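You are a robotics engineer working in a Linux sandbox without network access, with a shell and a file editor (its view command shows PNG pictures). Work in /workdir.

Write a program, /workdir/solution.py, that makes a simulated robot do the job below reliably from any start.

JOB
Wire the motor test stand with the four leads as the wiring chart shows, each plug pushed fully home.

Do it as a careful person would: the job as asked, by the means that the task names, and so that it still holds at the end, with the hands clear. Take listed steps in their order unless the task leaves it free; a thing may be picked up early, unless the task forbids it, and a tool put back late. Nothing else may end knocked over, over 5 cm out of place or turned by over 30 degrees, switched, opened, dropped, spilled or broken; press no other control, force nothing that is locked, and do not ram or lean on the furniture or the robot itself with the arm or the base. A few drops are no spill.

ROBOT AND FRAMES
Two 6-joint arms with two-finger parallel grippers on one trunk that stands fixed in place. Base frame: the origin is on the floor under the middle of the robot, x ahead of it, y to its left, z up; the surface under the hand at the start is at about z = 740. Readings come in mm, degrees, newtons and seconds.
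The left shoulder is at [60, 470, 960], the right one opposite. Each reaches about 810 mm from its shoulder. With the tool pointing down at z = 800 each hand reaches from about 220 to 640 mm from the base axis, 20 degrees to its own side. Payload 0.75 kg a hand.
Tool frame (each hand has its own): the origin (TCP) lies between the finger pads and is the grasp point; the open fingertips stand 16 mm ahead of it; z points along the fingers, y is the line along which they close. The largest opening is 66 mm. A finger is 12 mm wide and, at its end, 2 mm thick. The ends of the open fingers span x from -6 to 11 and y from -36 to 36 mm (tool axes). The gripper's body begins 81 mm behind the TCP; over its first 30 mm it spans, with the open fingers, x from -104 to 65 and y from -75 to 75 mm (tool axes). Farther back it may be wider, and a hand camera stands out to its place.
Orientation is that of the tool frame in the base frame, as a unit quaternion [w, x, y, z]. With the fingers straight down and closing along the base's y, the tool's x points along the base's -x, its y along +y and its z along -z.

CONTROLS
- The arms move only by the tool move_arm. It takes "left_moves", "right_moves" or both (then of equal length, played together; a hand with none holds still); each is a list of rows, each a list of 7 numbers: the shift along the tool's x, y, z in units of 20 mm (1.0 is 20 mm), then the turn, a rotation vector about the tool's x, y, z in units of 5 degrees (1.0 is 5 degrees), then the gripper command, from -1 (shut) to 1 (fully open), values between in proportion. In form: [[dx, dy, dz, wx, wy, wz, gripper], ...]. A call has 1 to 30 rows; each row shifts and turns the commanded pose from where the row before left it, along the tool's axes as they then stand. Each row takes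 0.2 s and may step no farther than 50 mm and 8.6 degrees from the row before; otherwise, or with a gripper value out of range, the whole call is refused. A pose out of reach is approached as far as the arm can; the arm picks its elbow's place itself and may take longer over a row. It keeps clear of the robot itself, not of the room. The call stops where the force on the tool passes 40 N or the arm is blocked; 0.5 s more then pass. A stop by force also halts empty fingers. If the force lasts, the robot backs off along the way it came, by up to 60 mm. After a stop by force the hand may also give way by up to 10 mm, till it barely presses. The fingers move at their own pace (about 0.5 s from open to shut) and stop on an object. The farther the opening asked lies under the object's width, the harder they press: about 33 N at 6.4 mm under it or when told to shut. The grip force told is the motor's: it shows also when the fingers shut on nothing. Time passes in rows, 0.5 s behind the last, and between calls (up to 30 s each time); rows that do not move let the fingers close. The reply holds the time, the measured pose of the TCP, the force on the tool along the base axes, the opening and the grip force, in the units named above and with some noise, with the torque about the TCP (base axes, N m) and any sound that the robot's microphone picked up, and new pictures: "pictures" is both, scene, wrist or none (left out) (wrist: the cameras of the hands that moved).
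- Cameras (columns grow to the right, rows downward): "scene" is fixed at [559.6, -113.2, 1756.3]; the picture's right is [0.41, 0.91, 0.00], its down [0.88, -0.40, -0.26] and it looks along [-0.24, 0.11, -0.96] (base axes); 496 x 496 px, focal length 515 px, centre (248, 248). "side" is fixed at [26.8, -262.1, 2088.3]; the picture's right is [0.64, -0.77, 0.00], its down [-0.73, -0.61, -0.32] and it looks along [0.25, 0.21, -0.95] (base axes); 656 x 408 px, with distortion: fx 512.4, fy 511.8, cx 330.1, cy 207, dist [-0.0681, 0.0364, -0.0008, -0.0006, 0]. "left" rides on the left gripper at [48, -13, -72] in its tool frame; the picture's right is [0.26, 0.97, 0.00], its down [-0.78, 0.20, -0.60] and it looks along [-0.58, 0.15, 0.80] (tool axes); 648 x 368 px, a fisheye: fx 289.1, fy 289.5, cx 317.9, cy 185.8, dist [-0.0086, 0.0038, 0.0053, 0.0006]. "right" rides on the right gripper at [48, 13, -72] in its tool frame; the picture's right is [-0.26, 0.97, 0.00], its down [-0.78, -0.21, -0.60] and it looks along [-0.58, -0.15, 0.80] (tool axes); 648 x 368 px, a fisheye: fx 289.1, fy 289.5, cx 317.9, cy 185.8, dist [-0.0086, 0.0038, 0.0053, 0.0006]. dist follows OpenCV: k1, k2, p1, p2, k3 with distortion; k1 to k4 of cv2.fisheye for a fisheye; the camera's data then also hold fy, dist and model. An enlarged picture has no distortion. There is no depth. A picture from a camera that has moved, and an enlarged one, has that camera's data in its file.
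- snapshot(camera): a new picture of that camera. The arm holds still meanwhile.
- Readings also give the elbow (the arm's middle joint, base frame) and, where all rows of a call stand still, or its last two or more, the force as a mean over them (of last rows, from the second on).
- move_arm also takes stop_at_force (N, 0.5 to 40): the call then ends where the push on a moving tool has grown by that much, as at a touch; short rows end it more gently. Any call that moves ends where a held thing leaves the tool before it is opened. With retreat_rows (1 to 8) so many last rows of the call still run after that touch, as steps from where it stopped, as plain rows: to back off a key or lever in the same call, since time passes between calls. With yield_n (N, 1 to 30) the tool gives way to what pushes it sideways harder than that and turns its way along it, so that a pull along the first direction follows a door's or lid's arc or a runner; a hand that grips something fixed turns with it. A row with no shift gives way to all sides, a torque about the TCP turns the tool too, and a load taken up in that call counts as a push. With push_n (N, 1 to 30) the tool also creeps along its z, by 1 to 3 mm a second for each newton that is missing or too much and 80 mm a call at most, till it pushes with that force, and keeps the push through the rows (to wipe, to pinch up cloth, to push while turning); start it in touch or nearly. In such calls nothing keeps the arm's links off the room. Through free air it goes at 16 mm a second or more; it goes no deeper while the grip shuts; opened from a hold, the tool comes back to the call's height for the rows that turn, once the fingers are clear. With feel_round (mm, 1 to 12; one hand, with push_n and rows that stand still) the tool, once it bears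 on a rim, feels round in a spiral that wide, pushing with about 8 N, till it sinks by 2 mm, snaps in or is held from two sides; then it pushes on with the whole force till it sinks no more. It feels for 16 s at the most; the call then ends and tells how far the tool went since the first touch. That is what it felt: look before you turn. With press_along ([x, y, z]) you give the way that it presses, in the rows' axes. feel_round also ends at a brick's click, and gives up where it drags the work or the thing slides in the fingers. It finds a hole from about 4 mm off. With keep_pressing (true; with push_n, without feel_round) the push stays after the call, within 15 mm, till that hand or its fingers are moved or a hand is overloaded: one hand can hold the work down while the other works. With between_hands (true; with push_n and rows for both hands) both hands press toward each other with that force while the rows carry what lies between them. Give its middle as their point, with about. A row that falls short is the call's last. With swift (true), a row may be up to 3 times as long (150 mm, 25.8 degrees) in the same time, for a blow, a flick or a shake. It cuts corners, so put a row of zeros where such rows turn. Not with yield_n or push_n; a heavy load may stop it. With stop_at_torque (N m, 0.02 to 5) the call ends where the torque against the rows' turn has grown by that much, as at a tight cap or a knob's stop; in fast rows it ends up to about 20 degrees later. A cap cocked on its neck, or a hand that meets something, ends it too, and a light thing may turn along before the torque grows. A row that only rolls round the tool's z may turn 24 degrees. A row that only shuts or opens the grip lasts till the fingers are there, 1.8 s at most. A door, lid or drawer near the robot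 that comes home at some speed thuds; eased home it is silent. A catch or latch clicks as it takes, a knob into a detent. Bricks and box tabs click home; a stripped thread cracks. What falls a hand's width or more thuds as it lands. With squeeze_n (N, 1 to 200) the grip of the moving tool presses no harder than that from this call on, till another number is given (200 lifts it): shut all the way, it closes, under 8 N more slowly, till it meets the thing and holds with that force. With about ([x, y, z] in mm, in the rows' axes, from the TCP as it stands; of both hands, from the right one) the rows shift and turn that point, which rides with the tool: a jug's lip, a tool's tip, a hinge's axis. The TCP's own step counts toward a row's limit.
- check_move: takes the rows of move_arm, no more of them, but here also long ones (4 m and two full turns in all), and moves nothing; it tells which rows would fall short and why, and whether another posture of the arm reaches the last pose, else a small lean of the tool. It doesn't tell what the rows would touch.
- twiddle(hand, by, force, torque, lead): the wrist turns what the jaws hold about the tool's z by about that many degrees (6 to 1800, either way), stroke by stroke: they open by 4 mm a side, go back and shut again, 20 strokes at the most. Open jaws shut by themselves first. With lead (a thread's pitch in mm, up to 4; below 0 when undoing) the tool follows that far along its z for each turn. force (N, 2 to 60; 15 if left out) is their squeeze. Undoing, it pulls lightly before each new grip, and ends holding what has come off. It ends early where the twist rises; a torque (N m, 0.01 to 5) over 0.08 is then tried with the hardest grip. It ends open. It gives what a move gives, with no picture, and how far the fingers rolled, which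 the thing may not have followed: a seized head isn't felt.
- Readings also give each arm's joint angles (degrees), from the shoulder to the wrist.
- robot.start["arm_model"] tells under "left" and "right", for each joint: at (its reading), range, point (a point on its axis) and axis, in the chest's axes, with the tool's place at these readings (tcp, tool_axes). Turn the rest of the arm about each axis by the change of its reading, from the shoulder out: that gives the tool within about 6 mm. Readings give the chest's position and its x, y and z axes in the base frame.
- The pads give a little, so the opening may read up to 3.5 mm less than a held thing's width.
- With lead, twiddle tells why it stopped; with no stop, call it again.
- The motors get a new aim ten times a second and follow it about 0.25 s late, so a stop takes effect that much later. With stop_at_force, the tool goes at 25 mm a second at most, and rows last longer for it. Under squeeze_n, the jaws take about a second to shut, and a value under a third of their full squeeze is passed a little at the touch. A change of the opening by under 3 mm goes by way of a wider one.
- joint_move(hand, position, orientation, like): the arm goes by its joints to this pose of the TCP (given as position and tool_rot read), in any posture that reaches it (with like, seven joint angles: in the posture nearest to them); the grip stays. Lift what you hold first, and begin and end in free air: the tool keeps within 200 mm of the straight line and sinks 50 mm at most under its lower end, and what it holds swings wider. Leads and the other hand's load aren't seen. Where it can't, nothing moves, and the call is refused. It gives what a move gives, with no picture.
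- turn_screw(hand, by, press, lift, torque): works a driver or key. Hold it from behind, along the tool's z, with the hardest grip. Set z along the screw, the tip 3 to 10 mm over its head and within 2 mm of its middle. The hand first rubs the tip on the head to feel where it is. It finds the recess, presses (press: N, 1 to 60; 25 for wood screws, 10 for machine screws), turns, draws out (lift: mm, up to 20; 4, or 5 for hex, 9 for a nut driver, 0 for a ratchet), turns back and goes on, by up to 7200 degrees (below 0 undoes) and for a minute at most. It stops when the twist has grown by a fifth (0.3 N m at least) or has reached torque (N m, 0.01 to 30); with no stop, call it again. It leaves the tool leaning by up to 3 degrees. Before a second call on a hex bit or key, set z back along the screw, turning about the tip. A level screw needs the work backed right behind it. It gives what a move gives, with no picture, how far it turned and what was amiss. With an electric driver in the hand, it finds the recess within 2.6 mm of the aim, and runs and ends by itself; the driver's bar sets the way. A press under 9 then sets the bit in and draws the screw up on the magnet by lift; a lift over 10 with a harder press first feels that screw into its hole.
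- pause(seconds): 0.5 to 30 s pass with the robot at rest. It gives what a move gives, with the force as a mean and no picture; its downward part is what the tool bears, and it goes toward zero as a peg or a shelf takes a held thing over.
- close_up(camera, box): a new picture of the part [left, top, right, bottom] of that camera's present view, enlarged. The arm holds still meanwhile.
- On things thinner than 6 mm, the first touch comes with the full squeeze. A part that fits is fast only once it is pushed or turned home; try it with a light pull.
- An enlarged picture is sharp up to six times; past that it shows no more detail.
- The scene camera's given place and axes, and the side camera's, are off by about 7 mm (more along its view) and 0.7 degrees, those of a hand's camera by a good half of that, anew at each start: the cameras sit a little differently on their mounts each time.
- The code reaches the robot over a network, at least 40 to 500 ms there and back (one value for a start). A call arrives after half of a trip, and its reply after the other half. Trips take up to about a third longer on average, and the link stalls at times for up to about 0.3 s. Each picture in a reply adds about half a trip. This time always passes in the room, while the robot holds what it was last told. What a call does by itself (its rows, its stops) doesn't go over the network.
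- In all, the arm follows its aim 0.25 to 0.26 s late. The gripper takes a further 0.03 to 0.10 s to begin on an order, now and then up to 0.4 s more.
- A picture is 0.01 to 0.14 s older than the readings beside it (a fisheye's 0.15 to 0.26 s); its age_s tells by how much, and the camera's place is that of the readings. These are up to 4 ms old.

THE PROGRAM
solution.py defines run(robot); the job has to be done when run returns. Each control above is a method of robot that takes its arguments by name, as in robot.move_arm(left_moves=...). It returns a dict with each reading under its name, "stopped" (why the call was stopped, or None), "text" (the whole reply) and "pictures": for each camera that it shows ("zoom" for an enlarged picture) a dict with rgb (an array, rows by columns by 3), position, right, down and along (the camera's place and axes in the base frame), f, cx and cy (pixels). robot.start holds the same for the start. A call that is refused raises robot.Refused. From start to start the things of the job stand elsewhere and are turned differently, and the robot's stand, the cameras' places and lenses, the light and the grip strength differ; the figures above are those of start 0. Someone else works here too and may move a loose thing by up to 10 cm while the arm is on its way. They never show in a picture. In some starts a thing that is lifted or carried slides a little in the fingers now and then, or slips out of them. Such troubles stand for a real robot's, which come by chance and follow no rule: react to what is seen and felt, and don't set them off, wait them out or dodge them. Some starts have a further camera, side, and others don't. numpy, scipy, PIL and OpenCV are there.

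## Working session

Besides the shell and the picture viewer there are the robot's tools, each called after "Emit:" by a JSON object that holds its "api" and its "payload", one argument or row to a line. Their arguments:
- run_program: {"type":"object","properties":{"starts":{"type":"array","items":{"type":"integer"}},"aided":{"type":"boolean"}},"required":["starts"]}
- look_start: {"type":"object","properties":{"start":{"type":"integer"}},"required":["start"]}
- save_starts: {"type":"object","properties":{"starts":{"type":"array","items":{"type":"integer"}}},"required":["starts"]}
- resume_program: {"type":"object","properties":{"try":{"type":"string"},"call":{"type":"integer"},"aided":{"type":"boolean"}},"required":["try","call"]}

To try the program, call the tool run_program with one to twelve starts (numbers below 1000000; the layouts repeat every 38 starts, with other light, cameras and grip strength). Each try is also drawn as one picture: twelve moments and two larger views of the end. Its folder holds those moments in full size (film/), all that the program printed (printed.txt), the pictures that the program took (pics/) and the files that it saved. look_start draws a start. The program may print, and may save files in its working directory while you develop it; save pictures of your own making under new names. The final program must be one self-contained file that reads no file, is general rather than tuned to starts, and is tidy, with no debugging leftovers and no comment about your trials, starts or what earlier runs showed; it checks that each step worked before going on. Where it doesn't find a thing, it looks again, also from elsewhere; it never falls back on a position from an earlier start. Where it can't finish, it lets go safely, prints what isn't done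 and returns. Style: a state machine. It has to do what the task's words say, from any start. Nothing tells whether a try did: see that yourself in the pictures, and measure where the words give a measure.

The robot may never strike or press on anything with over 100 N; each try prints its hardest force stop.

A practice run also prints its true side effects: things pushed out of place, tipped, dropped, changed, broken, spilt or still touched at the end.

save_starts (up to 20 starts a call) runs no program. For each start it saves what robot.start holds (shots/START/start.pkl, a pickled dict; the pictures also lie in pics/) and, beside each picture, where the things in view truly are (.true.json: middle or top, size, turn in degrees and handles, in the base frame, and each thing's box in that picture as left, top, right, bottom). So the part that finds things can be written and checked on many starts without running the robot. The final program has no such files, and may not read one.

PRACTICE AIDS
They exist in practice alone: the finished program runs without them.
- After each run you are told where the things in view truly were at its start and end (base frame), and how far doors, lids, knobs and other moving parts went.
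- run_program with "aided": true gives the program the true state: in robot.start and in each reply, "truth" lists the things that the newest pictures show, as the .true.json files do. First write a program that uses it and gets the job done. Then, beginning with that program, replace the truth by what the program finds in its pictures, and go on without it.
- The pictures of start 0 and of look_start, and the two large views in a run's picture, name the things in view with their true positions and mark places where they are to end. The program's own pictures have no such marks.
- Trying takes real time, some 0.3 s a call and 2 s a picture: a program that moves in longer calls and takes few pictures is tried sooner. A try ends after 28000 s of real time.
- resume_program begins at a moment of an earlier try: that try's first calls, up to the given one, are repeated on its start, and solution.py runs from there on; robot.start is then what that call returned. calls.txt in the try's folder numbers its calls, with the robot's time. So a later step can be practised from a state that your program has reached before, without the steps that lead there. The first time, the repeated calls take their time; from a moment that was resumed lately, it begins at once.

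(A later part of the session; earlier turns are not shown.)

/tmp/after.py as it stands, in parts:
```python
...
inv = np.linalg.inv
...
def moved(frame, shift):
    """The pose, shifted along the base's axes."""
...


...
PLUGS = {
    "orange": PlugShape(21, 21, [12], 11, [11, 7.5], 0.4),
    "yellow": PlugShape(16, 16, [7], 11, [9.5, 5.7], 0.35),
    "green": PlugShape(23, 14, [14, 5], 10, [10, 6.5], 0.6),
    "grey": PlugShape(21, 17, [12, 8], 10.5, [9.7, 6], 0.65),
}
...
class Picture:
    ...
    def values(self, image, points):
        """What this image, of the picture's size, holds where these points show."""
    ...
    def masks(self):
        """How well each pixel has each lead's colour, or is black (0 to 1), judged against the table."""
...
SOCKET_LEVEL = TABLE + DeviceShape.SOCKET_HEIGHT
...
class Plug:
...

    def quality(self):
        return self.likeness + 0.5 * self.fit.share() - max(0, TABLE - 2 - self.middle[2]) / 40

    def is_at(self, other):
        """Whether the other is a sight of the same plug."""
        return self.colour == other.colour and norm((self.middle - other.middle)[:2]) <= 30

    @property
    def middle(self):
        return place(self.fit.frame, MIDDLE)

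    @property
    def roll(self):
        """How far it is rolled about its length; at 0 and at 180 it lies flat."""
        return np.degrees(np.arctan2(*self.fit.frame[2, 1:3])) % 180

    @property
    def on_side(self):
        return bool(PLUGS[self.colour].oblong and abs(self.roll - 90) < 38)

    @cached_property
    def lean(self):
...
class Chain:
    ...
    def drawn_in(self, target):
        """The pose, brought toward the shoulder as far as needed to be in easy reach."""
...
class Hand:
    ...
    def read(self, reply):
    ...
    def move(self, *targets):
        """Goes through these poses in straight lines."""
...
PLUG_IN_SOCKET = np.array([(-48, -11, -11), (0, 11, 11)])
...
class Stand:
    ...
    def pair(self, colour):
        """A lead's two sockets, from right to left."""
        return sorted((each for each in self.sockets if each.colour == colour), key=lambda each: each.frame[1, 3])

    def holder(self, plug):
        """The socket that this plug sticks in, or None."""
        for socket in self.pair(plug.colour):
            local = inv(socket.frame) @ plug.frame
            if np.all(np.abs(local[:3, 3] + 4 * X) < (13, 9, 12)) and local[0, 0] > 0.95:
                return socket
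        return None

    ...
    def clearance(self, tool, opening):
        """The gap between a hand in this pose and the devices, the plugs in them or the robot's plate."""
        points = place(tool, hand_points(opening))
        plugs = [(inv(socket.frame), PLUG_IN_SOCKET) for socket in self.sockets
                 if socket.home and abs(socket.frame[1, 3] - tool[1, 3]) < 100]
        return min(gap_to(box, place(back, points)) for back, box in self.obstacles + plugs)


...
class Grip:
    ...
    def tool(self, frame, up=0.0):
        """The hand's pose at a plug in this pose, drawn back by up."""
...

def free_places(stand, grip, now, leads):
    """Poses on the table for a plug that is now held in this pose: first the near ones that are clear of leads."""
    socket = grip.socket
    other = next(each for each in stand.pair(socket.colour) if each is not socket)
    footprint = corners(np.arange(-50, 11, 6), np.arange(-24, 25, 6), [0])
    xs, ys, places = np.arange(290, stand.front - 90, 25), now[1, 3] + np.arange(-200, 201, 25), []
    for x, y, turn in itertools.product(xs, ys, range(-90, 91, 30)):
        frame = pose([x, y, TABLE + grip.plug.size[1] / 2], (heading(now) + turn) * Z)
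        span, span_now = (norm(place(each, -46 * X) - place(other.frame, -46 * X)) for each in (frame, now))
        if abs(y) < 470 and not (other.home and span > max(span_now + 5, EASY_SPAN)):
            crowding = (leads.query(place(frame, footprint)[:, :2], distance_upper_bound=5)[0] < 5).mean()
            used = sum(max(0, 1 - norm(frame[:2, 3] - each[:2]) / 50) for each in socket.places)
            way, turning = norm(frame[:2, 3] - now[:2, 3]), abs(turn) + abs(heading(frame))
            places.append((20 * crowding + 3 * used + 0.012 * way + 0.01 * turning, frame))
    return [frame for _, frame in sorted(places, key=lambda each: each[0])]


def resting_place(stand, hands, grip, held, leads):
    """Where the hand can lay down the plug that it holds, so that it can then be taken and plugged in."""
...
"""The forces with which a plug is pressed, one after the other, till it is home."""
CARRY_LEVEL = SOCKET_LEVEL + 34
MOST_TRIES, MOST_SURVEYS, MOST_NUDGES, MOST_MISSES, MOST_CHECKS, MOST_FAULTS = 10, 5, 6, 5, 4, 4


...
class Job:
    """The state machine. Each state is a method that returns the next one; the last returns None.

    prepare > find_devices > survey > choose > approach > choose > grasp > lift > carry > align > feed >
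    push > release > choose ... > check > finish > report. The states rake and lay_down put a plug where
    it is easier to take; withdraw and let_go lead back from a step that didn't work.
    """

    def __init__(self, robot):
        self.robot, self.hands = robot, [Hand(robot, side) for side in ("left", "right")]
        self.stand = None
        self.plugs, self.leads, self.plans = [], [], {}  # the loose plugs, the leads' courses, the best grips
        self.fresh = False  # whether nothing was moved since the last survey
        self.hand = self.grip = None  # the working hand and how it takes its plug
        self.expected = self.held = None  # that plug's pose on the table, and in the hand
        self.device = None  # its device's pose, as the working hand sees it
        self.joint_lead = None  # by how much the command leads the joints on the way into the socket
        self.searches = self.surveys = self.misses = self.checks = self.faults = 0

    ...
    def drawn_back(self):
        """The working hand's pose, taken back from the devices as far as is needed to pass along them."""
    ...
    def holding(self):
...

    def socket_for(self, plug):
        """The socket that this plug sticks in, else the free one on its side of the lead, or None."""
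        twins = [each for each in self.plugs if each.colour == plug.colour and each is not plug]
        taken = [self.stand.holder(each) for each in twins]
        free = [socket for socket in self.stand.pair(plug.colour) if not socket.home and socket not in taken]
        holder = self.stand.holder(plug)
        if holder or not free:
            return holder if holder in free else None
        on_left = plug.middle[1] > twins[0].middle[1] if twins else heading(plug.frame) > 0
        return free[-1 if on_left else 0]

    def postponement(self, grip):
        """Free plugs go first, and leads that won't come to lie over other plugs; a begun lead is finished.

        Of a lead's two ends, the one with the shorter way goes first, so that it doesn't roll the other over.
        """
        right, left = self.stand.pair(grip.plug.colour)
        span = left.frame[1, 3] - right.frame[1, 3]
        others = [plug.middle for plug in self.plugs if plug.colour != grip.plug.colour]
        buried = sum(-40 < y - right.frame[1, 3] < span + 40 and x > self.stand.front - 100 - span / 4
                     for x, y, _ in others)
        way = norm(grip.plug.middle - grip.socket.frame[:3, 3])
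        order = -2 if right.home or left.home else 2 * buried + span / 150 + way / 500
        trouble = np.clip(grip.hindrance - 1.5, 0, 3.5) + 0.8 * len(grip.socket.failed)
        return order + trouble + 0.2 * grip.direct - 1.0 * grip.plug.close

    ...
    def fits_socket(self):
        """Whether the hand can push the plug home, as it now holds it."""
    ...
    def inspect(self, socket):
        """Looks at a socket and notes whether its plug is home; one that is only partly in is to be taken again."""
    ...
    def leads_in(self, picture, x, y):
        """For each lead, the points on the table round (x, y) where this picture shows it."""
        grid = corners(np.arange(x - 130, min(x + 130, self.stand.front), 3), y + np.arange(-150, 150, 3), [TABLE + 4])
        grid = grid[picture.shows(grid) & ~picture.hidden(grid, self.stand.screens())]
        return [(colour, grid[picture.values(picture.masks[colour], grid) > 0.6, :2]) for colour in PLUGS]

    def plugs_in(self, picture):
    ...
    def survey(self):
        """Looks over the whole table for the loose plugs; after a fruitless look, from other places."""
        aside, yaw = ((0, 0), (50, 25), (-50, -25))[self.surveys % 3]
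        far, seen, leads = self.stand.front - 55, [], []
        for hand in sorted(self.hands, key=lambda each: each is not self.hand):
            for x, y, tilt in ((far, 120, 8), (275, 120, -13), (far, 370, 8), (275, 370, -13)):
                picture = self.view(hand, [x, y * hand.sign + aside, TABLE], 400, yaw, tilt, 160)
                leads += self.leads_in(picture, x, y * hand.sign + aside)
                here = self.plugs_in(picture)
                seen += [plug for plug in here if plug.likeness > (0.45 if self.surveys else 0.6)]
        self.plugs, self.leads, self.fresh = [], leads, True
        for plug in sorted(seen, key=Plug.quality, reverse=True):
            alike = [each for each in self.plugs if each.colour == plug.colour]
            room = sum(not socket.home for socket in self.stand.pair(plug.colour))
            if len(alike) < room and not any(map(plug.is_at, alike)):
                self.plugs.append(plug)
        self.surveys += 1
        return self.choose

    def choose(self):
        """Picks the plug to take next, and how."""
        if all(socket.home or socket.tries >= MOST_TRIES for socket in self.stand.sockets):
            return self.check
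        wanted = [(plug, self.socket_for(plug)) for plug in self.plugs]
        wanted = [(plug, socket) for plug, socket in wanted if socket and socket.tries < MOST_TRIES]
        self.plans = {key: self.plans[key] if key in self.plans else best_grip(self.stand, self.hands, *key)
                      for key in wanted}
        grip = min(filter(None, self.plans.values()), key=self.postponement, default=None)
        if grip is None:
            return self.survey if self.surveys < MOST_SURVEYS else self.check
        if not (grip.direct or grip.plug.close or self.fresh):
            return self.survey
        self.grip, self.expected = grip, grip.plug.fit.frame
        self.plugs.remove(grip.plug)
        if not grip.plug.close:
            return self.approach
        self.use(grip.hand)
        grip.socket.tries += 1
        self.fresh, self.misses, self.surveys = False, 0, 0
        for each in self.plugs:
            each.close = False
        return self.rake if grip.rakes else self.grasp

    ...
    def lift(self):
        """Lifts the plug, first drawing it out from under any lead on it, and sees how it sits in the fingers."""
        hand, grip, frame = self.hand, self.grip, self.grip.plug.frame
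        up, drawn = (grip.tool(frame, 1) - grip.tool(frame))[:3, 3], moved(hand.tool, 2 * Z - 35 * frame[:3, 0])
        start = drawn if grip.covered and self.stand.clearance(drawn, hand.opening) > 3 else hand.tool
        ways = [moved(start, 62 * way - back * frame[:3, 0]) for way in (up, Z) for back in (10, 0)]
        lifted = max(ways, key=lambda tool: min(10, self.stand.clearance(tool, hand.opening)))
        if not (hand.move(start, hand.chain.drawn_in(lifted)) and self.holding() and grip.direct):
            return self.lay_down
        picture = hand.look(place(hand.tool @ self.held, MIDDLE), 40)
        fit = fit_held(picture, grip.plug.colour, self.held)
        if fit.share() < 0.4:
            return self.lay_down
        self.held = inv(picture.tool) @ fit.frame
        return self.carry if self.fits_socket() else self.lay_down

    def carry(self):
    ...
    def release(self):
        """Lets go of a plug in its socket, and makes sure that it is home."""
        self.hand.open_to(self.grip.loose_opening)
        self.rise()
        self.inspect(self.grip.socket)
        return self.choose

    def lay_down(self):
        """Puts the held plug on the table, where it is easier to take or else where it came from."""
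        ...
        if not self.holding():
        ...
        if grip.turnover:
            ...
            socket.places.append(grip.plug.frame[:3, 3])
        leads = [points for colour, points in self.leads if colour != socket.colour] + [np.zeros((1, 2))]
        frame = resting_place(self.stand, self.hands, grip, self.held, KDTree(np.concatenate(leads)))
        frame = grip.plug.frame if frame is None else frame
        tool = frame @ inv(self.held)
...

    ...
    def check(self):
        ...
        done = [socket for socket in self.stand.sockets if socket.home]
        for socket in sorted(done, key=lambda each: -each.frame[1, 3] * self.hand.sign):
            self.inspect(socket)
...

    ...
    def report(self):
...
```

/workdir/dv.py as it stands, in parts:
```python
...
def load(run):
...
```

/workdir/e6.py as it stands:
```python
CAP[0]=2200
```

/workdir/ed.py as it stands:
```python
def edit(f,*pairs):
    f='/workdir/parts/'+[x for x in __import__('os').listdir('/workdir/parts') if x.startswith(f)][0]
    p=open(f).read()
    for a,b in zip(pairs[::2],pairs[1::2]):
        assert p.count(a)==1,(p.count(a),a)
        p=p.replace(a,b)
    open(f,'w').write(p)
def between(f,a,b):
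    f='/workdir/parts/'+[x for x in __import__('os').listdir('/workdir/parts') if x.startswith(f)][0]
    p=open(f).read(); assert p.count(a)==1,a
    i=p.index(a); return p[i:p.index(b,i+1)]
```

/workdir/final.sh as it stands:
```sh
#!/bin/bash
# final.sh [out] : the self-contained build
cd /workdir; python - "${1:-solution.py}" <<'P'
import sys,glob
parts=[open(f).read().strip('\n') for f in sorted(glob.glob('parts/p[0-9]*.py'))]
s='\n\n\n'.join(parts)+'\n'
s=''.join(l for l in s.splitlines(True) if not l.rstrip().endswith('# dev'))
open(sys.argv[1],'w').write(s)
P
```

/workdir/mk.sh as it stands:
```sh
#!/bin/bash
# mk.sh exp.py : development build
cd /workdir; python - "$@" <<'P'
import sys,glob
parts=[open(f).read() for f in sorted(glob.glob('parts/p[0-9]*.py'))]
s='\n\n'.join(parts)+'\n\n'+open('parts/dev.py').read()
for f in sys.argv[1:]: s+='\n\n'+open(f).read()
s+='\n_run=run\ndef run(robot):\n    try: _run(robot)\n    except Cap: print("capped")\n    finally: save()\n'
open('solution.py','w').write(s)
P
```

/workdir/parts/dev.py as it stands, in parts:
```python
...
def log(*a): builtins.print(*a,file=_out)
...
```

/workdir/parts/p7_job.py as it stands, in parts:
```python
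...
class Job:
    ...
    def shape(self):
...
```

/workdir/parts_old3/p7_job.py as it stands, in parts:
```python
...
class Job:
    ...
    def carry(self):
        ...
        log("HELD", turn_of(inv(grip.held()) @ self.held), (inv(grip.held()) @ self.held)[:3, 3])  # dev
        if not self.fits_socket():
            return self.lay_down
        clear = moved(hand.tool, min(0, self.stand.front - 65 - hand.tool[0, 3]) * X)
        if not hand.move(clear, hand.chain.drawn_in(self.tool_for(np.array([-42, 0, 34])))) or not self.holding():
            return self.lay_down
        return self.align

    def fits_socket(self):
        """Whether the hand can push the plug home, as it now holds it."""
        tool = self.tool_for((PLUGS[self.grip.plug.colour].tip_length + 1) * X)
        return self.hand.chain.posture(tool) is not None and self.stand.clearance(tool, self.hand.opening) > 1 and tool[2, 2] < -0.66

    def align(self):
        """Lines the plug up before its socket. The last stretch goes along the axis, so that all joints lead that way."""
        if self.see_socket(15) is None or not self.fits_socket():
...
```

Emit:
{"api": "run_program", "payload": {
  "starts": [250,242,110,128]
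}}

```text
start 250: the program ran to its end; ended at 751 s after 658 calls; force stops 0; side effects: none; picture: runs/049_start250/film.png
truly, at the start (base frame, mm): orange lead middle [391.0, -149.0, 745.0]; orange plug middle [416.0, 53.0, 750.0], turned -7.0 degrees; orange plug middle [364.0, -350.0, 750.0], turned 173.0 degrees; grey lead middle [374.0, 81.0, 744.0]; grey plug middle [429.0, 255.0, 748.0], turned -18.0 degrees; grey plug middle [315.0, -92.0, 749.0], turned 161.0 degrees; yellow lead middle [265.0, -57.0, 743.0]; yellow plug middle [345.0, 183.0, 748.0], turned -21.0 degrees; yellow plug middle [200.0, -301.0, 748.0], turned 167.0 degrees; green lead middle [325.0, 70.0, 743.0]; green plug middle [301.0, 382.0, 747.0], turned 4.0 degrees; green plug middle [344.0, -242.0, 747.0], turned -177.0 degrees
truly, at the end (base frame, mm): orange lead middle [362.0, -76.0, 762.0]; orange plug middle [469.0, 5.0, 776.0], turned -90.0 degrees; orange plug middle [469.0, -155.0, 776.0], turned -90.0 degrees; grey lead middle [370.0, 253.0, 762.0]; grey plug middle [468.0, 320.0, 776.0], turned -90.0 degrees; grey plug middle [468.0, 185.0, 776.0], turned -90.0 degrees; yellow lead middle [351.0, -70.0, 758.0]; yellow plug middle [469.0, 65.0, 776.0], turned -90.0 degrees; yellow plug middle [469.0, -215.0, 776.0], turned -90.0 degrees; green lead middle [340.0, -82.0, 754.0]; green plug middle [468.0, 125.0, 776.0], turned -90.0 degrees; green plug middle [468.0, -275.0, 776.0], turned -90.0 degrees
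All eight plugs are home.

start 242: the program ran to its end; ended at 804 s after 691 calls; force stops 0; side effects: none; picture: runs/049_start242/film.png
truly, at the start (base frame, mm): orange lead middle [472.0, -152.0, 747.0]; orange plug middle [488.0, 50.0, 750.0], turned 0.0 degrees; orange plug middle [435.0, -351.0, 751.0], turned 169.0 degrees; grey lead middle [405.0, 51.0, 745.0]; grey plug middle [444.0, 229.0, 748.0], turned -13.0 degrees; grey plug middle [361.0, -126.0, 749.0], turned 166.0 degrees; yellow lead middle [461.0, -185.0, 743.0]; yellow plug middle [426.0, 65.0, 748.0], turned 6.0 degrees; yellow plug middle [494.0, -436.0, 748.0], turned -173.0 degrees; green lead middle [375.0, 11.0, 743.0]; green plug middle [359.0, 323.0, 747.0], turned 3.0 degrees; green plug middle [388.0, -301.0, 747.0], turned -177.0 degrees
truly, at the end (base frame, mm): orange lead middle [412.0, -76.0, 765.0]; orange plug middle [519.0, 5.0, 777.0], turned -90.0 degrees; orange plug middle [519.0, -155.0, 776.0], turned -89.0 degrees; grey lead middle [420.0, 254.0, 764.0]; grey plug middle [518.0, 320.0, 776.0], turned -90.0 degrees; grey plug middle [518.0, 185.0, 776.0], turned -90.0 degrees; yellow lead middle [404.0, -80.0, 755.0]; yellow plug middle [519.0, 65.0, 776.0], turned -90.0 degrees; yellow plug middle [519.0, -215.0, 776.0], turned -90.0 degrees; green lead middle [387.0, -77.0, 754.0]; green plug middle [518.0, 125.0, 776.0], turned -90.0 degrees; green plug middle [518.0, -275.0, 776.0], turned -90.0 degrees
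All eight plugs are home.

start 110: the program ran to its end; ended at 693 s after 599 calls; force stops 0; side effects: none; picture: runs/049_start110/film.png
truly, at the start (base frame, mm): orange lead middle [433.0, -236.0, 745.0]; orange plug middle [429.0, -33.0, 750.0], turned 1.0 degrees; orange plug middle [433.0, -439.0, 750.0], turned -179.0 degrees; grey lead middle [313.0, 84.0, 744.0]; grey plug middle [318.0, 266.0, 748.0], turned 5.0 degrees; grey plug middle [286.0, -96.0, 748.0], turned 171.0 degrees; yellow lead middle [312.0, -133.0, 744.0]; yellow plug middle [269.0, 116.0, 748.0], turned 10.0 degrees; yellow plug middle [361.0, -381.0, 748.0], turned -163.0 degrees; green lead middle [352.0, -149.0, 743.0]; green plug middle [365.0, 163.0, 747.0], turned -3.0 degrees; green plug middle [337.0, -461.0, 747.0], turned 180.0 degrees
truly, at the end (base frame, mm): orange lead middle [362.0, -125.0, 763.0]; orange plug middle [469.0, -45.0, 776.0], turned -90.0 degrees; orange plug middle [469.0, -205.0, 776.0], turned -90.0 degrees; grey lead middle [409.0, 163.0, 759.0]; grey plug middle [468.0, 270.0, 776.0], turned -89.0 degrees; grey plug middle [468.0, 135.0, 776.0], turned -89.0 degrees; yellow lead middle [415.0, -66.0, 767.0]; yellow plug middle [469.0, 16.0, 776.0], turned -92.0 degrees; yellow plug middle [468.0, -264.0, 776.0], turned -95.0 degrees; green lead middle [337.0, -123.0, 755.0]; green plug middle [468.0, 75.0, 776.0], turned -90.0 degrees; green plug middle [469.0, -325.0, 776.0], turned -90.0 degrees
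All eight plugs are home.

start 128: the program ran to its end; ended at 804 s after 664 calls; force stops 0; side effects: none; picture: runs/049_start128/film.png
truly, at the start (base frame, mm): orange lead middle [472.0, -152.0, 747.0]; orange plug middle [488.0, 50.0, 750.0], turned 0.0 degrees; orange plug middle [435.0, -351.0, 751.0], turned 169.0 degrees; grey lead middle [405.0, 51.0, 745.0]; grey plug middle [444.0, 229.0, 748.0], turned -13.0 degrees; grey plug middle [361.0, -126.0, 749.0], turned 166.0 degrees; yellow lead middle [461.0, -185.0, 743.0]; yellow plug middle [426.0, 65.0, 748.0], turned 6.0 degrees; yellow plug middle [494.0, -436.0, 748.0], turned -173.0 degrees; green lead middle [375.0, 11.0, 743.0]; green plug middle [359.0, 323.0, 747.0], turned 3.0 degrees; green plug middle [388.0, -301.0, 747.0], turned -177.0 degrees; wiring chart middle [767.0, 92.0, 873.0], turned -88.0 degrees
truly, at the end (base frame, mm): orange lead middle [412.0, -75.0, 765.0]; orange plug middle [519.0, 5.0, 777.0], turned -90.0 degrees; orange plug middle [519.0, -155.0, 776.0], turned -90.0 degrees; grey lead middle [420.0, 254.0, 763.0]; grey plug middle [518.0, 320.0, 776.0], turned -90.0 degrees; grey plug middle [518.0, 185.0, 776.0], turned -90.0 degrees; yellow lead middle [402.0, -78.0, 756.0]; yellow plug middle [519.0, 65.0, 776.0], turned -90.0 degrees; yellow plug middle [519.0, -215.0, 776.0], turned -89.0 degrees; green lead middle [396.0, -71.0, 753.0]; green plug middle [518.0, 125.0, 776.0], turned -90.0 degrees; green plug middle [518.0, -275.0, 776.0], turned -90.0 degrees
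All eight plugs are home.
```

```bash
cd /workdir && grep -E "PLAN.*close|LAY|STOP|inspect.*hd" runs/049_start110/log.txt | awk '/inspect/{if(++n%2==0)next; print $1,$2,$3,$4,$5; next}{print}' | sed 's/ dep.*roll/ roll/; s/ post.*//' | cut -c1-120 | paste -sd'|' | sed 's/|  PLAN/\nPLAN/g' | cut -c1-420; python - <<'EOF'
import pickle,cv2,numpy as np,glob
LOG,_=pickle.load(open('/workdir/runs/049_start110/log.pkl','rb'))
ims=[]
for f in sorted(glob.glob('/workdir/runs/049_start110/film/*'))[:1]+sorted(glob.glob('/workdir/runs/049_start110/film/*'))[-1:]:
    im=cv2.imread(f); h,w=im.shape[:2]; ims.append(cv2.resize(im[int(h*.15):int(h*.9),int(w*.2):int(w*.76)],(340,340),interpolation=cv2.INTER_CUBIC))
ids=[i for i,e in enumerate(LOG) if e['fits'] and e['fits'][0][0].startswith('inspect yellow')][-2:]
ims+=[cv2.resize(cv2.imdecode(LOG[i]['jpg'],1)[...,::-1],(300,340),interpolation=cv2.INTER_AREA) for i in ids]
cv2.imwrite('/workdir/v/a.png',np.hstack(ims))
EOF
```

```text
  PLAN orange [428. -39. 748.] -> servo t0f0 right direct st -17 op 35 roll -7 tilt 20 yaw 0 hind 0.0 cost 1.1|[40] inspect orange -0.06 1.00:
PLAN orange [ 367. -347.  748.] -> motor t0f0 right direct st -22 op 35 roll 0 tilt 20 yaw 0 hind 0.4 cost 1.5|[73] inspect orange -0.03 0.90:
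PLAN yellow [ 350. -379.  747.] -> motor t0f0 right direct st -17 op 30 roll 0 tilt 20 yaw 0 hind 0.8 cost 1.6|[88] inspect yellow -0.02 0.84:
PLAN yellow [268. 108. 748.] -> servo t0f0 left direct st -17 op 30 roll 0 tilt 20 yaw 0 hind 0.0 cost 0.0|[102] inspect yellow 0.09 0.95:
PLAN grey [318. 259. 746.] -> jog b t0f0 left direct st -17 op 35 roll 0 tilt 20 yaw 0 hind 0.0 cost 0.0|[119] inspect grey -0.02 1.00:
PLAN grey [312. -21. 747.] -> servo t0f0 left direct st -13 op 29 roll 0 tilt 20 yaw 0 hind 2.5 cost 3.4|[138] inspect grey 0.11 0.98:
PLAN green [364. 156. 746.] -> servo t0f0 left direct st -17 op 37 roll 0 tilt 20 yaw 0 hind 0.0 cost 0.0|[152] inspect green 0.06 0.97:
PLAN green [ 334. -458.  745.] -> motor t0f0 right direct st -17 op 37 roll 0 tilt 20 yaw 0 hind 0.0 cost 0.0|[166] inspect green -0.05 0.86:|[167] inspect green -0.03 0.86:|[168] inspect yellow 0.38 0.85:|[169] inspect orange -0.15 0.90:|[170] inspect orange -0.10 1.00:|[171] inspect yellow 0.20 0.95:|[172] inspect green 0.07 0.98:|[173] inspect grey -0.05 0.98:|[174] inspect grey -0.01 0.99:
```

View /workdir/v/a.png

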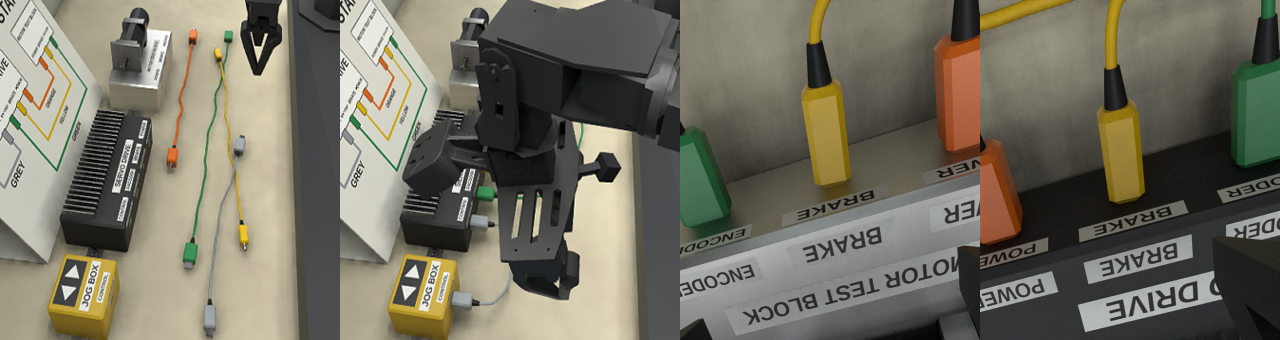

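```bash
cd /workdir && ./final.sh && python -c "import solution; print('ok')" && awk 'length($0)>120' solution.py | wc -l && python lint.py solution.py | grep -v "unused local" && cp solution.py final_v2.py && diff final_v1.py final_v2.py | grep -c '^[<>]'
```

```text
ok
0
unused globals {'run'}
unused attrs {'__init__'}
self attrs never set {'TOP', 'SOCKET_HEIGHT', 'BOOT', 'STIFFNESS', 'USED', 'BODY'}
22
```

Emit:
{"api": "run_program", "payload": {
  "starts": [252,253,254,255,256,257,258,259]
}}

```text
start 252: the program ran to its end; ended at 773 s after 600 calls; force stops 0; side effects: none; picture: runs/050_start252/film.png
truly, at the start (base frame, mm): orange lead middle [406.0, -104.0, 745.0]; orange plug middle [424.0, 99.0, 750.0], turned -6.0 degrees; orange plug middle [390.0, -306.0, 750.0], turned 177.0 degrees; grey lead middle [444.0, 77.0, 744.0]; grey plug middle [405.0, 255.0, 748.0], turned 12.0 degrees; grey plug middle [477.0, -103.0, 748.0], turned -169.0 degrees; yellow lead middle [307.0, -134.0, 743.0]; yellow plug middle [325.0, 119.0, 748.0], turned -4.0 degrees; yellow plug middle [287.0, -386.0, 748.0], turned 176.0 degrees; green lead middle [354.0, -60.0, 743.0]; green plug middle [337.0, 251.0, 747.0], turned 4.0 degrees; green plug middle [364.0, -372.0, 747.0], turned -172.0 degrees
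truly, at the end (base frame, mm): orange lead middle [412.0, -126.0, 762.0]; orange plug middle [519.0, -45.0, 776.0], turned -90.0 degrees; orange plug middle [519.0, -205.0, 776.0], turned -90.0 degrees; grey lead middle [420.0, 203.0, 762.0]; grey plug middle [518.0, 270.0, 776.0], turned -90.0 degrees; grey plug middle [518.0, 135.0, 776.0], turned -90.0 degrees; yellow lead middle [402.0, -125.0, 756.0]; yellow plug middle [519.0, 15.0, 776.0], turned -90.0 degrees; yellow plug middle [519.0, -265.0, 776.0], turned -90.0 degrees; green lead middle [387.0, -125.0, 754.0]; green plug middle [519.0, 75.0, 776.0], turned -90.0 degrees; green plug middle [518.0, -325.0, 776.0], turned -90.0 degrees
All eight plugs are home.

start 253: the program ran to its end; ended at 870 s after 691 calls; force stops 0; side effects: none; picture: runs/050_start253/film.png
truly, at the start (base frame, mm): orange lead middle [479.0, -273.0, 745.0]; orange plug middle [464.0, -71.0, 750.0], turned -1.0 degrees; orange plug middle [523.0, -471.0, 750.0], turned -162.0 degrees; grey lead middle [492.0, 209.0, 744.0]; grey plug middle [481.0, 391.0, 748.0], turned 3.0 degrees; grey plug middle [500.0, 26.0, 748.0], turned -177.0 degrees; yellow lead middle [336.0, -38.0, 743.0]; yellow plug middle [362.0, 213.0, 748.0], turned -3.0 degrees; yellow plug middle [310.0, -289.0, 748.0], turned 175.0 degrees; green lead middle [328.0, -7.0, 744.0]; green plug middle [285.0, 303.0, 747.0], turned 9.0 degrees; green plug middle [382.0, -315.0, 747.0], turned -171.0 degrees
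truly, at the end (base frame, mm): orange lead middle [412.0, -125.0, 763.0]; orange plug middle [519.0, -45.0, 776.0], turned -90.0 degrees; orange plug middle [519.0, -205.0, 776.0], turned -90.0 degrees; grey lead middle [420.0, 205.0, 762.0]; grey plug middle [518.0, 270.0, 776.0], turned -90.0 degrees; grey plug middle [518.0, 135.0, 776.0], turned -90.0 degrees; yellow lead middle [403.0, -135.0, 756.0]; yellow plug middle [519.0, 15.0, 776.0], turned -90.0 degrees; yellow plug middle [519.0, -265.0, 776.0], turned -90.0 degrees; green lead middle [390.0, -120.0, 754.0]; green plug middle [518.0, 75.0, 776.0], turned -90.0 degrees; green plug middle [519.0, -325.0, 776.0], turned -90.0 degrees
All eight plugs are home.

start 254: the program ran to its end; ended at 1138 s after 834 calls; force stops 0; side effects: none; picture: runs/050_start254/film.png
truly, at the start (base frame, mm): orange lead middle [416.0, -144.0, 745.0]; orange plug middle [394.0, 57.0, 750.0], turned 6.0 degrees; orange plug middle [434.0, -347.0, 750.0], turned -174.0 degrees; grey lead middle [307.0, 89.0, 745.0]; grey plug middle [329.0, 270.0, 748.0], turned -9.0 degrees; grey plug middle [324.0, -89.0, 751.0], turned -162.0 degrees; yellow lead middle [242.0, -45.0, 743.0]; yellow plug middle [192.0, 203.0, 748.0], turned 11.0 degrees; yellow plug middle [291.0, -293.0, 748.0], turned -169.0 degrees; green lead middle [299.0, -93.0, 744.0]; green plug middle [258.0, 216.0, 747.0], turned 8.0 degrees; green plug middle [324.0, -403.0, 747.0], turned -174.0 degrees
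truly, at the end (base frame, mm): orange lead middle [362.0, -125.0, 763.0]; orange plug middle [469.0, -45.0, 776.0], turned -90.0 degrees; orange plug middle [469.0, -205.0, 776.0], turned -89.0 degrees; grey lead middle [406.0, 159.0, 771.0]; grey plug middle [468.0, 269.0, 776.0], turned -87.0 degrees; grey plug middle [468.0, 135.0, 776.0], turned -90.0 degrees; yellow lead middle [351.0, -126.0, 755.0]; yellow plug middle [469.0, 15.0, 776.0], turned -90.0 degrees; yellow plug middle [469.0, -265.0, 776.0], turned -90.0 degrees; green lead middle [411.0, -81.0, 769.0]; green plug middle [467.0, 74.0, 775.0], turned 94.0 degrees; green plug middle [468.0, -325.0, 776.0], turned -92.0 degrees
Not done: the green plug is not home in the servo drive.

start 255: the program ran to its end; ended at 839 s after 679 calls; force stops 0; side effects: none; picture: runs/050_start255/film.png
truly, at the start (base frame, mm): orange lead middle [436.0, -122.0, 745.0]; orange plug middle [393.0, 76.0, 750.0], turned 11.0 degrees; orange plug middle [477.0, -321.0, 750.0], turned -168.0 degrees; grey lead middle [388.0, 148.0, 744.0]; grey plug middle [432.0, 325.0, 748.0], turned -13.0 degrees; grey plug middle [351.0, -30.0, 748.0], turned 172.0 degrees; yellow lead middle [255.0, -53.0, 743.0]; yellow plug middle [250.0, 197.0, 748.0], turned 1.0 degrees; yellow plug middle [235.0, -303.0, 748.0], turned 178.0 degrees; green lead middle [260.0, 84.0, 744.0]; green plug middle [299.0, 392.0, 747.0], turned -4.0 degrees; green plug middle [206.0, -221.0, 747.0], turned 175.0 degrees; wiring chart middle [723.0, 101.0, 873.0], turned -87.0 degrees
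truly, at the end (base frame, mm): orange lead middle [362.0, -25.0, 762.0]; orange plug middle [469.0, 55.0, 776.0], turned -90.0 degrees; orange plug middle [469.0, -105.0, 776.0], turned -89.0 degrees; grey lead middle [370.0, 304.0, 763.0]; grey plug middle [468.0, 370.0, 776.0], turned -90.0 degrees; grey plug middle [468.0, 235.0, 776.0], turned -90.0 degrees; yellow lead middle [351.0, -27.0, 756.0]; yellow plug middle [469.0, 115.0, 776.0], turned -90.0 degrees; yellow plug middle [469.0, -165.0, 776.0], turned -90.0 degrees; green lead middle [343.0, -17.0, 755.0]; green plug middle [468.0, 175.0, 776.0], turned -90.0 degrees; green plug middle [469.0, -225.0, 776.0], turned -90.0 degrees
All eight plugs are home.

start 256: the program ran to its end; ended at 945 s after 798 calls; force stops 0; side effects: none; picture: runs/050_start256/film.png
truly, at the start (base frame, mm): orange lead middle [435.0, -156.0, 745.0]; orange plug middle [425.0, 46.0, 750.0], turned 2.0 degrees; orange plug middle [442.0, -359.0, 750.0], turned -178.0 degrees; grey lead middle [318.0, 161.0, 744.0]; grey plug middle [296.0, 342.0, 748.0], turned 10.0 degrees; grey plug middle [337.0, -20.0, 748.0], turned -173.0 degrees; yellow lead middle [422.0, -195.0, 745.0]; yellow plug middle [456.0, 55.0, 748.0], turned -6.0 degrees; yellow plug middle [409.0, -446.0, 748.0], turned -174.0 degrees; green lead middle [366.0, 62.0, 743.0]; green plug middle [415.0, 371.0, 747.0], turned -9.0 degrees; green plug middle [315.0, -246.0, 747.0], turned 171.0 degrees
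truly, at the end (base frame, mm): orange lead middle [362.0, -76.0, 766.0]; orange plug middle [469.0, 5.0, 776.0], turned -90.0 degrees; orange plug middle [469.0, -155.0, 776.0], turned -89.0 degrees; grey lead middle [370.0, 254.0, 766.0]; grey plug middle [468.0, 320.0, 776.0], turned -90.0 degrees; grey plug middle [468.0, 185.0, 776.0], turned -90.0 degrees; yellow lead middle [351.0, -82.0, 756.0]; yellow plug middle [469.0, 64.0, 776.0], turned -88.0 degrees; yellow plug middle [469.0, -215.0, 776.0], turned -90.0 degrees; green lead middle [338.0, -76.0, 754.0]; green plug middle [468.0, 125.0, 776.0], turned -90.0 degrees; green plug middle [469.0, -275.0, 776.0], turned -90.0 degrees
All eight plugs are home.

start 257: the program ran to its end; ended at 793 s after 574 calls; force stops 0; side effects: none; picture: runs/050_start257/film.png
truly, at the start (base frame, mm): orange lead middle [372.0, -95.0, 745.0]; orange plug middle [382.0, 108.0, 750.0], turned -3.0 degrees; orange plug middle [360.0, -297.0, 750.0], turned 177.0 degrees; grey lead middle [329.0, 141.0, 744.0]; grey plug middle [301.0, 321.0, 748.0], turned 8.0 degrees; grey plug middle [345.0, -40.0, 748.0], turned -175.0 degrees; yellow lead middle [284.0, -94.0, 743.0]; yellow plug middle [312.0, 157.0, 748.0], turned -4.0 degrees; yellow plug middle [253.0, -345.0, 748.0], turned 173.0 degrees; green lead middle [304.0, -81.0, 744.0]; green plug middle [255.0, 227.0, 747.0], turned 9.0 degrees; green plug middle [348.0, -390.0, 747.0], turned -171.0 degrees; wiring chart middle [735.0, -20.0, 873.0], turned -91.0 degrees
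truly, at the end (base frame, mm): orange lead middle [362.0, -75.0, 763.0]; orange plug middle [469.0, 5.0, 776.0], turned -90.0 degrees; orange plug middle [469.0, -155.0, 776.0], turned -90.0 degrees; grey lead middle [370.0, 254.0, 763.0]; grey plug middle [468.0, 320.0, 776.0], turned -90.0 degrees; grey plug middle [468.0, 185.0, 776.0], turned -90.0 degrees; yellow lead middle [351.0, -77.0, 757.0]; yellow plug middle [469.0, 65.0, 776.0], turned -90.0 degrees; yellow plug middle [469.0, -215.0, 776.0], turned -90.0 degrees; green lead middle [342.0, -82.0, 755.0]; green plug middle [468.0, 125.0, 776.0], turned -90.0 degrees; green plug middle [468.0, -275.0, 776.0], turned -90.0 degrees
All eight plugs are home.

start 258: the program ran to its end; ended at 626 s after 565 calls; force stops 0; side effects: none; picture: runs/050_start258/film.png
truly, at the start (base frame, mm): orange lead middle [413.0, -161.0, 745.0]; orange plug middle [414.0, 42.0, 750.0], turned -1.0 degrees; orange plug middle [408.0, -364.0, 750.0], turned 179.0 degrees; grey lead middle [454.0, 173.0, 744.0]; grey plug middle [413.0, 351.0, 748.0], turned 12.0 degrees; grey plug middle [492.0, -5.0, 748.0], turned -167.0 degrees; yellow lead middle [300.0, -113.0, 743.0]; yellow plug middle [357.0, 133.0, 748.0], turned -14.0 degrees; yellow plug middle [239.0, -359.0, 748.0], turned 167.0 degrees; green lead middle [359.0, -75.0, 743.0]; green plug middle [419.0, 232.0, 747.0], turned -11.0 degrees; green plug middle [295.0, -381.0, 747.0], turned 169.0 degrees
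truly, at the end (base frame, mm): orange lead middle [413.0, -127.0, 758.0]; orange plug middle [519.0, -45.0, 776.0], turned -90.0 degrees; orange plug middle [519.0, -205.0, 776.0], turned -89.0 degrees; grey lead middle [440.0, 170.0, 762.0]; grey plug middle [518.0, 270.0, 776.0], turned -90.0 degrees; grey plug middle [518.0, 135.0, 776.0], turned -90.0 degrees; yellow lead middle [402.0, -125.0, 755.0]; yellow plug middle [519.0, 15.0, 776.0], turned -90.0 degrees; yellow plug middle [519.0, -265.0, 776.0], turned -90.0 degrees; green lead middle [408.0, -96.0, 757.0]; green plug middle [518.0, 75.0, 776.0], turned -91.0 degrees; green plug middle [519.0, -325.0, 776.0], turned -90.0 degrees
All eight plugs are home.

start 259: the program ran to its end; ended at 693 s after 612 calls; force stops 0; side effects: none; picture: runs/050_start259/film.png
truly, at the start (base frame, mm): orange lead middle [394.0, -64.0, 745.0]; orange plug middle [432.0, 135.0, 750.0], turned -11.0 degrees; orange plug middle [353.0, -263.0, 750.0], turned 169.0 degrees; grey lead middle [314.0, 78.0, 745.0]; grey plug middle [323.0, 260.0, 748.0], turned 1.0 degrees; grey plug middle [288.0, -102.0, 752.0], turned 171.0 degrees; yellow lead middle [333.0, -110.0, 743.0]; yellow plug middle [370.0, 140.0, 748.0], turned -9.0 degrees; yellow plug middle [294.0, -360.0, 748.0], turned 173.0 degrees; green lead middle [302.0, -65.0, 744.0]; green plug middle [275.0, 246.0, 747.0], turned 6.0 degrees; green plug middle [336.0, -376.0, 747.0], turned -174.0 degrees; wiring chart middle [730.0, -9.0, 873.0], turned -91.0 degrees
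truly, at the end (base frame, mm): orange lead middle [362.0, -75.0, 762.0]; orange plug middle [469.0, 5.0, 776.0], turned -90.0 degrees; orange plug middle [469.0, -155.0, 776.0], turned -90.0 degrees; grey lead middle [370.0, 254.0, 763.0]; grey plug middle [468.0, 320.0, 776.0], turned -90.0 degrees; grey plug middle [468.0, 185.0, 776.0], turned -90.0 degrees; yellow lead middle [351.0, -77.0, 757.0]; yellow plug middle [469.0, 65.0, 776.0], turned -90.0 degrees; yellow plug middle [469.0, -215.0, 776.0], turned -90.0 degrees; green lead middle [342.0, -76.0, 755.0]; green plug middle [468.0, 125.0, 776.0], turned -90.0 degrees; green plug middle [468.0, -275.0, 776.0], turned -90.0 degrees
All eight plugs are home.
```

```bash
cd /workdir && cat > filmcrop.py <<'EOF'
import cv2,numpy as np,glob,sys
run=sys.argv[1]; x0,y0,x1,y1=map(float,sys.argv[2:6]); ks=[int(k) for k in sys.argv[6:]]
fs=sorted(glob.glob(f'runs/{run}/film/*')); ims=[]
for k in ks:
    im=cv2.imread(fs[k]); h,w=im.shape[:2]
    ims.append(cv2.putText(cv2.resize(im[int(h*y0):int(h*y1),int(w*x0):int(w*x1)],(320,320),interpolation=cv2.INTER_CUBIC),fs[k].split('/')[-1],(3,14),0,.5,(0,0,255),2))
ims+=[ims[0]*0]*(-len(ims)%4)
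cv2.imwrite('v/a.png',np.vstack([np.hstack(ims[i:i+4]) for i in range(0,len(ims),4)]))
EOF
python filmcrop.py 050_start254 0.2 0.15 0.8 0.9 0 4 5 6 7 8 9 11
```

```text
(no output)
```

View /workdir/v/a.png

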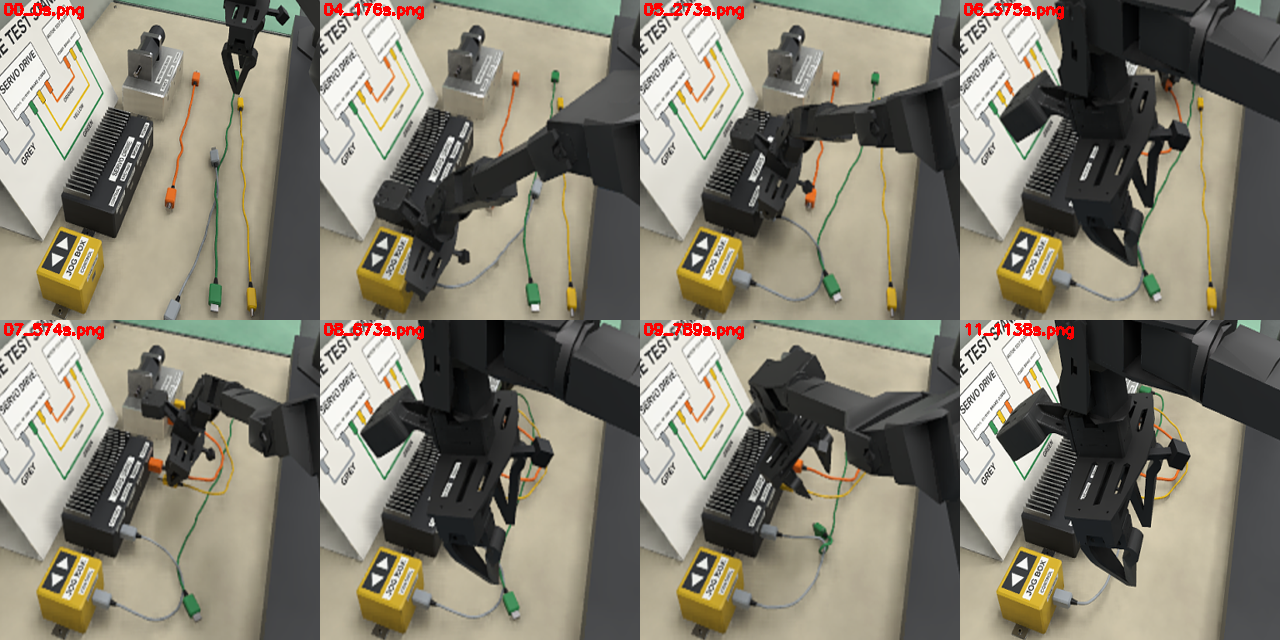

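```bash
cd /workdir && cp -r parts parts_old9 && python - <<'EOF'
from ed import *
edit('p6','''    def holder(self, plug):
''','''    def other_end(self, socket):
        return next(each for each in self.pair(socket.colour) if each is not socket)

    def holder(self, plug):
''',
'''    socket = grip.socket
    other = next(each for each in stand.pair(socket.colour) if each is not socket)
''','''    socket, other = grip.socket, stand.other_end(grip.socket)
''',
'''    @property
    def on_device(self):
''','''    @property
    def y(self):
        return self.frame[1, 3]

    @property
    def on_device(self):
''',
'key=lambda each: each.frame[1, 3])','key=lambda each: each.y)',
'''        plugs = [(inv(socket.frame), PLUG_IN_SOCKET) for socket in self.sockets
                 if socket.home and abs(socket.frame[1, 3] - tool[1, 3]) < 100]
''','''        plugs = [(inv(socket.frame), PLUG_IN_SOCKET) for socket in self.sockets
                 if socket.home and abs(socket.y - tool[1, 3]) < 100]
''',
'''def free_places(''','''def pull_for(stand, socket, twin, leads):
    """How far along y to draw the plug for this socket, so that its twin comes out past the plugged leads; or 0.

    A plug that is carried over a lead which its cable passes under links the two. Leads that belong one
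    within the other have the slack for that; leads that belong side by side would pull each other out.
    """
    other, course, farthest = stand.other_end(socket), KDTree(leads[socket.colour]), -np.inf
    way = np.sign(socket.y - other.y)
    for colour in PLUGS:
        beside = all(each.home and way * each.y < way * other.y for each in stand.pair(colour))
        if beside and (course.query(leads[colour])[0] < 12).sum() > 4:
            farthest = max(farthest, *(way * each.y for each in stand.pair(colour)))
    pull = farthest + 50 - way * twin.middle[1]
    return way * pull if pull > 20 else 0.0


def free_places(''')
edit('p7',
'''CARRY_LEVEL = SOCKET_LEVEL + 34
''','''CARRY_LEVEL = SOCKET_LEVEL + 34
FARTHEST_ASIDE = 520
''',
'''    push > release > choose ... > check > finish > report. The states rake and lay_down put a plug where
    it is easier to take; withdraw and let_go lead back from a step that didn't work.
''','''    push > release > choose ... > check > finish > report. The states rake and lay_down put a plug where
    it is easier to take, unthread draws a lead out from among those that are plugged in, and withdraw
    and let_go lead back from a step that didn't work.
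''',
'''        self.plugs, self.leads, self.plans = [], [], {}  # the loose plugs, the leads' courses, the best grips
        self.fresh = False  # whether nothing was moved since the last survey
''','''        self.plugs, self.leads, self.plans = [], {}, {}  # the loose plugs, the leads' courses, the best grips
        self.fresh = self.outdated = False  # whether nothing, or a whole lead, was moved since the last survey
''',
'''    def socket_for(self, plug):
        """The socket that this plug sticks in, else the free one on its side of the lead, or None."""
        twins = [each for each in self.plugs if each.colour == plug.colour and each is not plug]
''','''    def twins(self, plug):
        """The loose plug at the other end of this one's lead, if one is known."""
        return [each for each in self.plugs if each.colour == plug.colour and each is not plug][:1]

    def pull(self, grip):
        """How far along y the plug of this grip has to be drawn before it is plugged in."""
        return sum(pull_for(self.stand, grip.socket, twin, self.leads) for twin in self.twins(grip.plug))

    def socket_for(self, plug):
        """The socket that this plug sticks in, else the free one on its side of the lead, or None."""
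        twins = self.twins(plug)
''',
'''        Of a lead's two ends, the one with the shorter way goes first, so that it doesn't roll the other over.
''','''        Of a lead's two ends, the one by which it has to be unthreaded goes first; else the one with the
        shorter way, so that it doesn't roll the other over.
''',
'''        span = left.frame[1, 3] - right.frame[1, 3]
''','''        span = left.y - right.y
''',
'''        buried = sum(-40 < y - right.frame[1, 3] < span + 40 and x > self.stand.front - 100 - span / 4
                     for x, y, _ in others)
''','''        buried = sum(right.y - 40 < y < left.y + 40 and x > self.stand.front - 100 - span / 4 for x, y, _ in others)
''',
'''        return order + trouble + 0.2''','''        threaded = self.twins(grip.plug) and pull_for(self.stand, self.stand.other_end(grip.socket), grip.plug, self.leads)
        return order + trouble + 8 * bool(threaded) + 0.2''',
'''        return [(colour, grid[picture.values(picture.masks[colour], grid) > 0.6, :2]) for colour in PLUGS]
''','''        return {colour: grid[picture.values(picture.masks[colour], grid) > 0.6, :2] for colour in PLUGS}
''',
'''                leads += self.leads_in(picture, x, y * hand.sign + aside)
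''','''                leads.append(self.leads_in(picture, x, y * hand.sign + aside))
''',
'''        self.plugs, self.leads, self.fresh = [], leads, True
''','''        self.leads = {colour: np.concatenate([each[colour] for each in leads]) for colour in PLUGS}
        self.plugs, self.fresh, self.outdated = [], True, False
''',
'''            return self.check
        wanted = [(plug, self''','''            return self.check
        if self.outdated:
            return self.survey
        wanted = [(plug, self''',
'''        return self.carry if self.fits_socket() else self.lay_down
''','''        if not self.fits_socket():
            return self.lay_down
        return self.unthread if self.pull(grip) else self.carry

    def unthread(self):
        """Draws the lead lengthwise by the held plug: to the side as far as there is room, and then upward."""
        hand, pull, start = self.hand, self.pull(self.grip), self.drawn_back()
        x, y, _ = start[:3, 3]
        aside = np.clip(y + pull, -FARTHEST_ASIDE, FARTHEST_ASIDE) - y
        end = hand.chain.drawn_in(moved(start, (max(0, 330 - x), aside, min(1.3 * abs(pull - aside), 150))))
        log("UNTHREAD", pull, start[:3, 3], end[:3, 3])  # dev
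        self.outdated = True
        return self.carry if hand.move(start, end) and self.holding() else self.lay_down
''',
'''        self.inspect(self.grip.socket)
        return self.choose
''','''        self.inspect(self.grip.socket)
        self.outdated |= self.stand.other_end(self.grip.socket).home
        return self.choose
''',
'''        leads = [points for colour, points in self.leads if colour != socket.colour] + [np.zeros((1, 2))]
        frame = resting_place(self.stand, self.hands, grip, self.held, KDTree(np.concatenate(leads)))
''','''        leads = KDTree(np.concatenate([points for colour, points in self.leads.items() if colour != socket.colour]))
        frame = resting_place(self.stand, self.hands, grip, self.held, leads)
''',
'key=lambda each: -each.frame[1, 3] * self.hand.sign','key=lambda each: -each.y * self.hand.sign')
edit('p7','''        threaded = self.twins(grip.plug) and pull_for(self.stand, self.stand.other_end(grip.socket), grip.plug, self.leads)
''','''        other = self.stand.other_end(grip.socket)
        threaded = self.twins(grip.plug) and pull_for(self.stand, other, grip.plug, self.leads)
''')
from scipy.spatial import KDTree
import numpy as np
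print(KDTree(np.zeros((0,2))).query(np.ones((3,2))), KDTree(np.ones((3,2))).query(np.zeros((0,2))))
EOF
./final.sh /tmp/after.py; python lint.py /tmp/after.py | grep -v "unused local"; awk 'length($0)>120' /tmp/after.py; ./mk.sh e6.py; python -c "import ast;ast.parse(open('solution.py').read())"; python filmcrop.py 050_start254 0 0 1 1 0 3
```

```text
(array([inf, inf, inf]), array([0, 0, 0])) (array([], dtype=float64), array([], dtype=int64))
unused globals {'run'}
unused attrs {'__init__'}
self attrs never set {'BODY', 'TOP', 'USED', 'SOCKET_HEIGHT', 'STIFFNESS', 'BOOT'}
```

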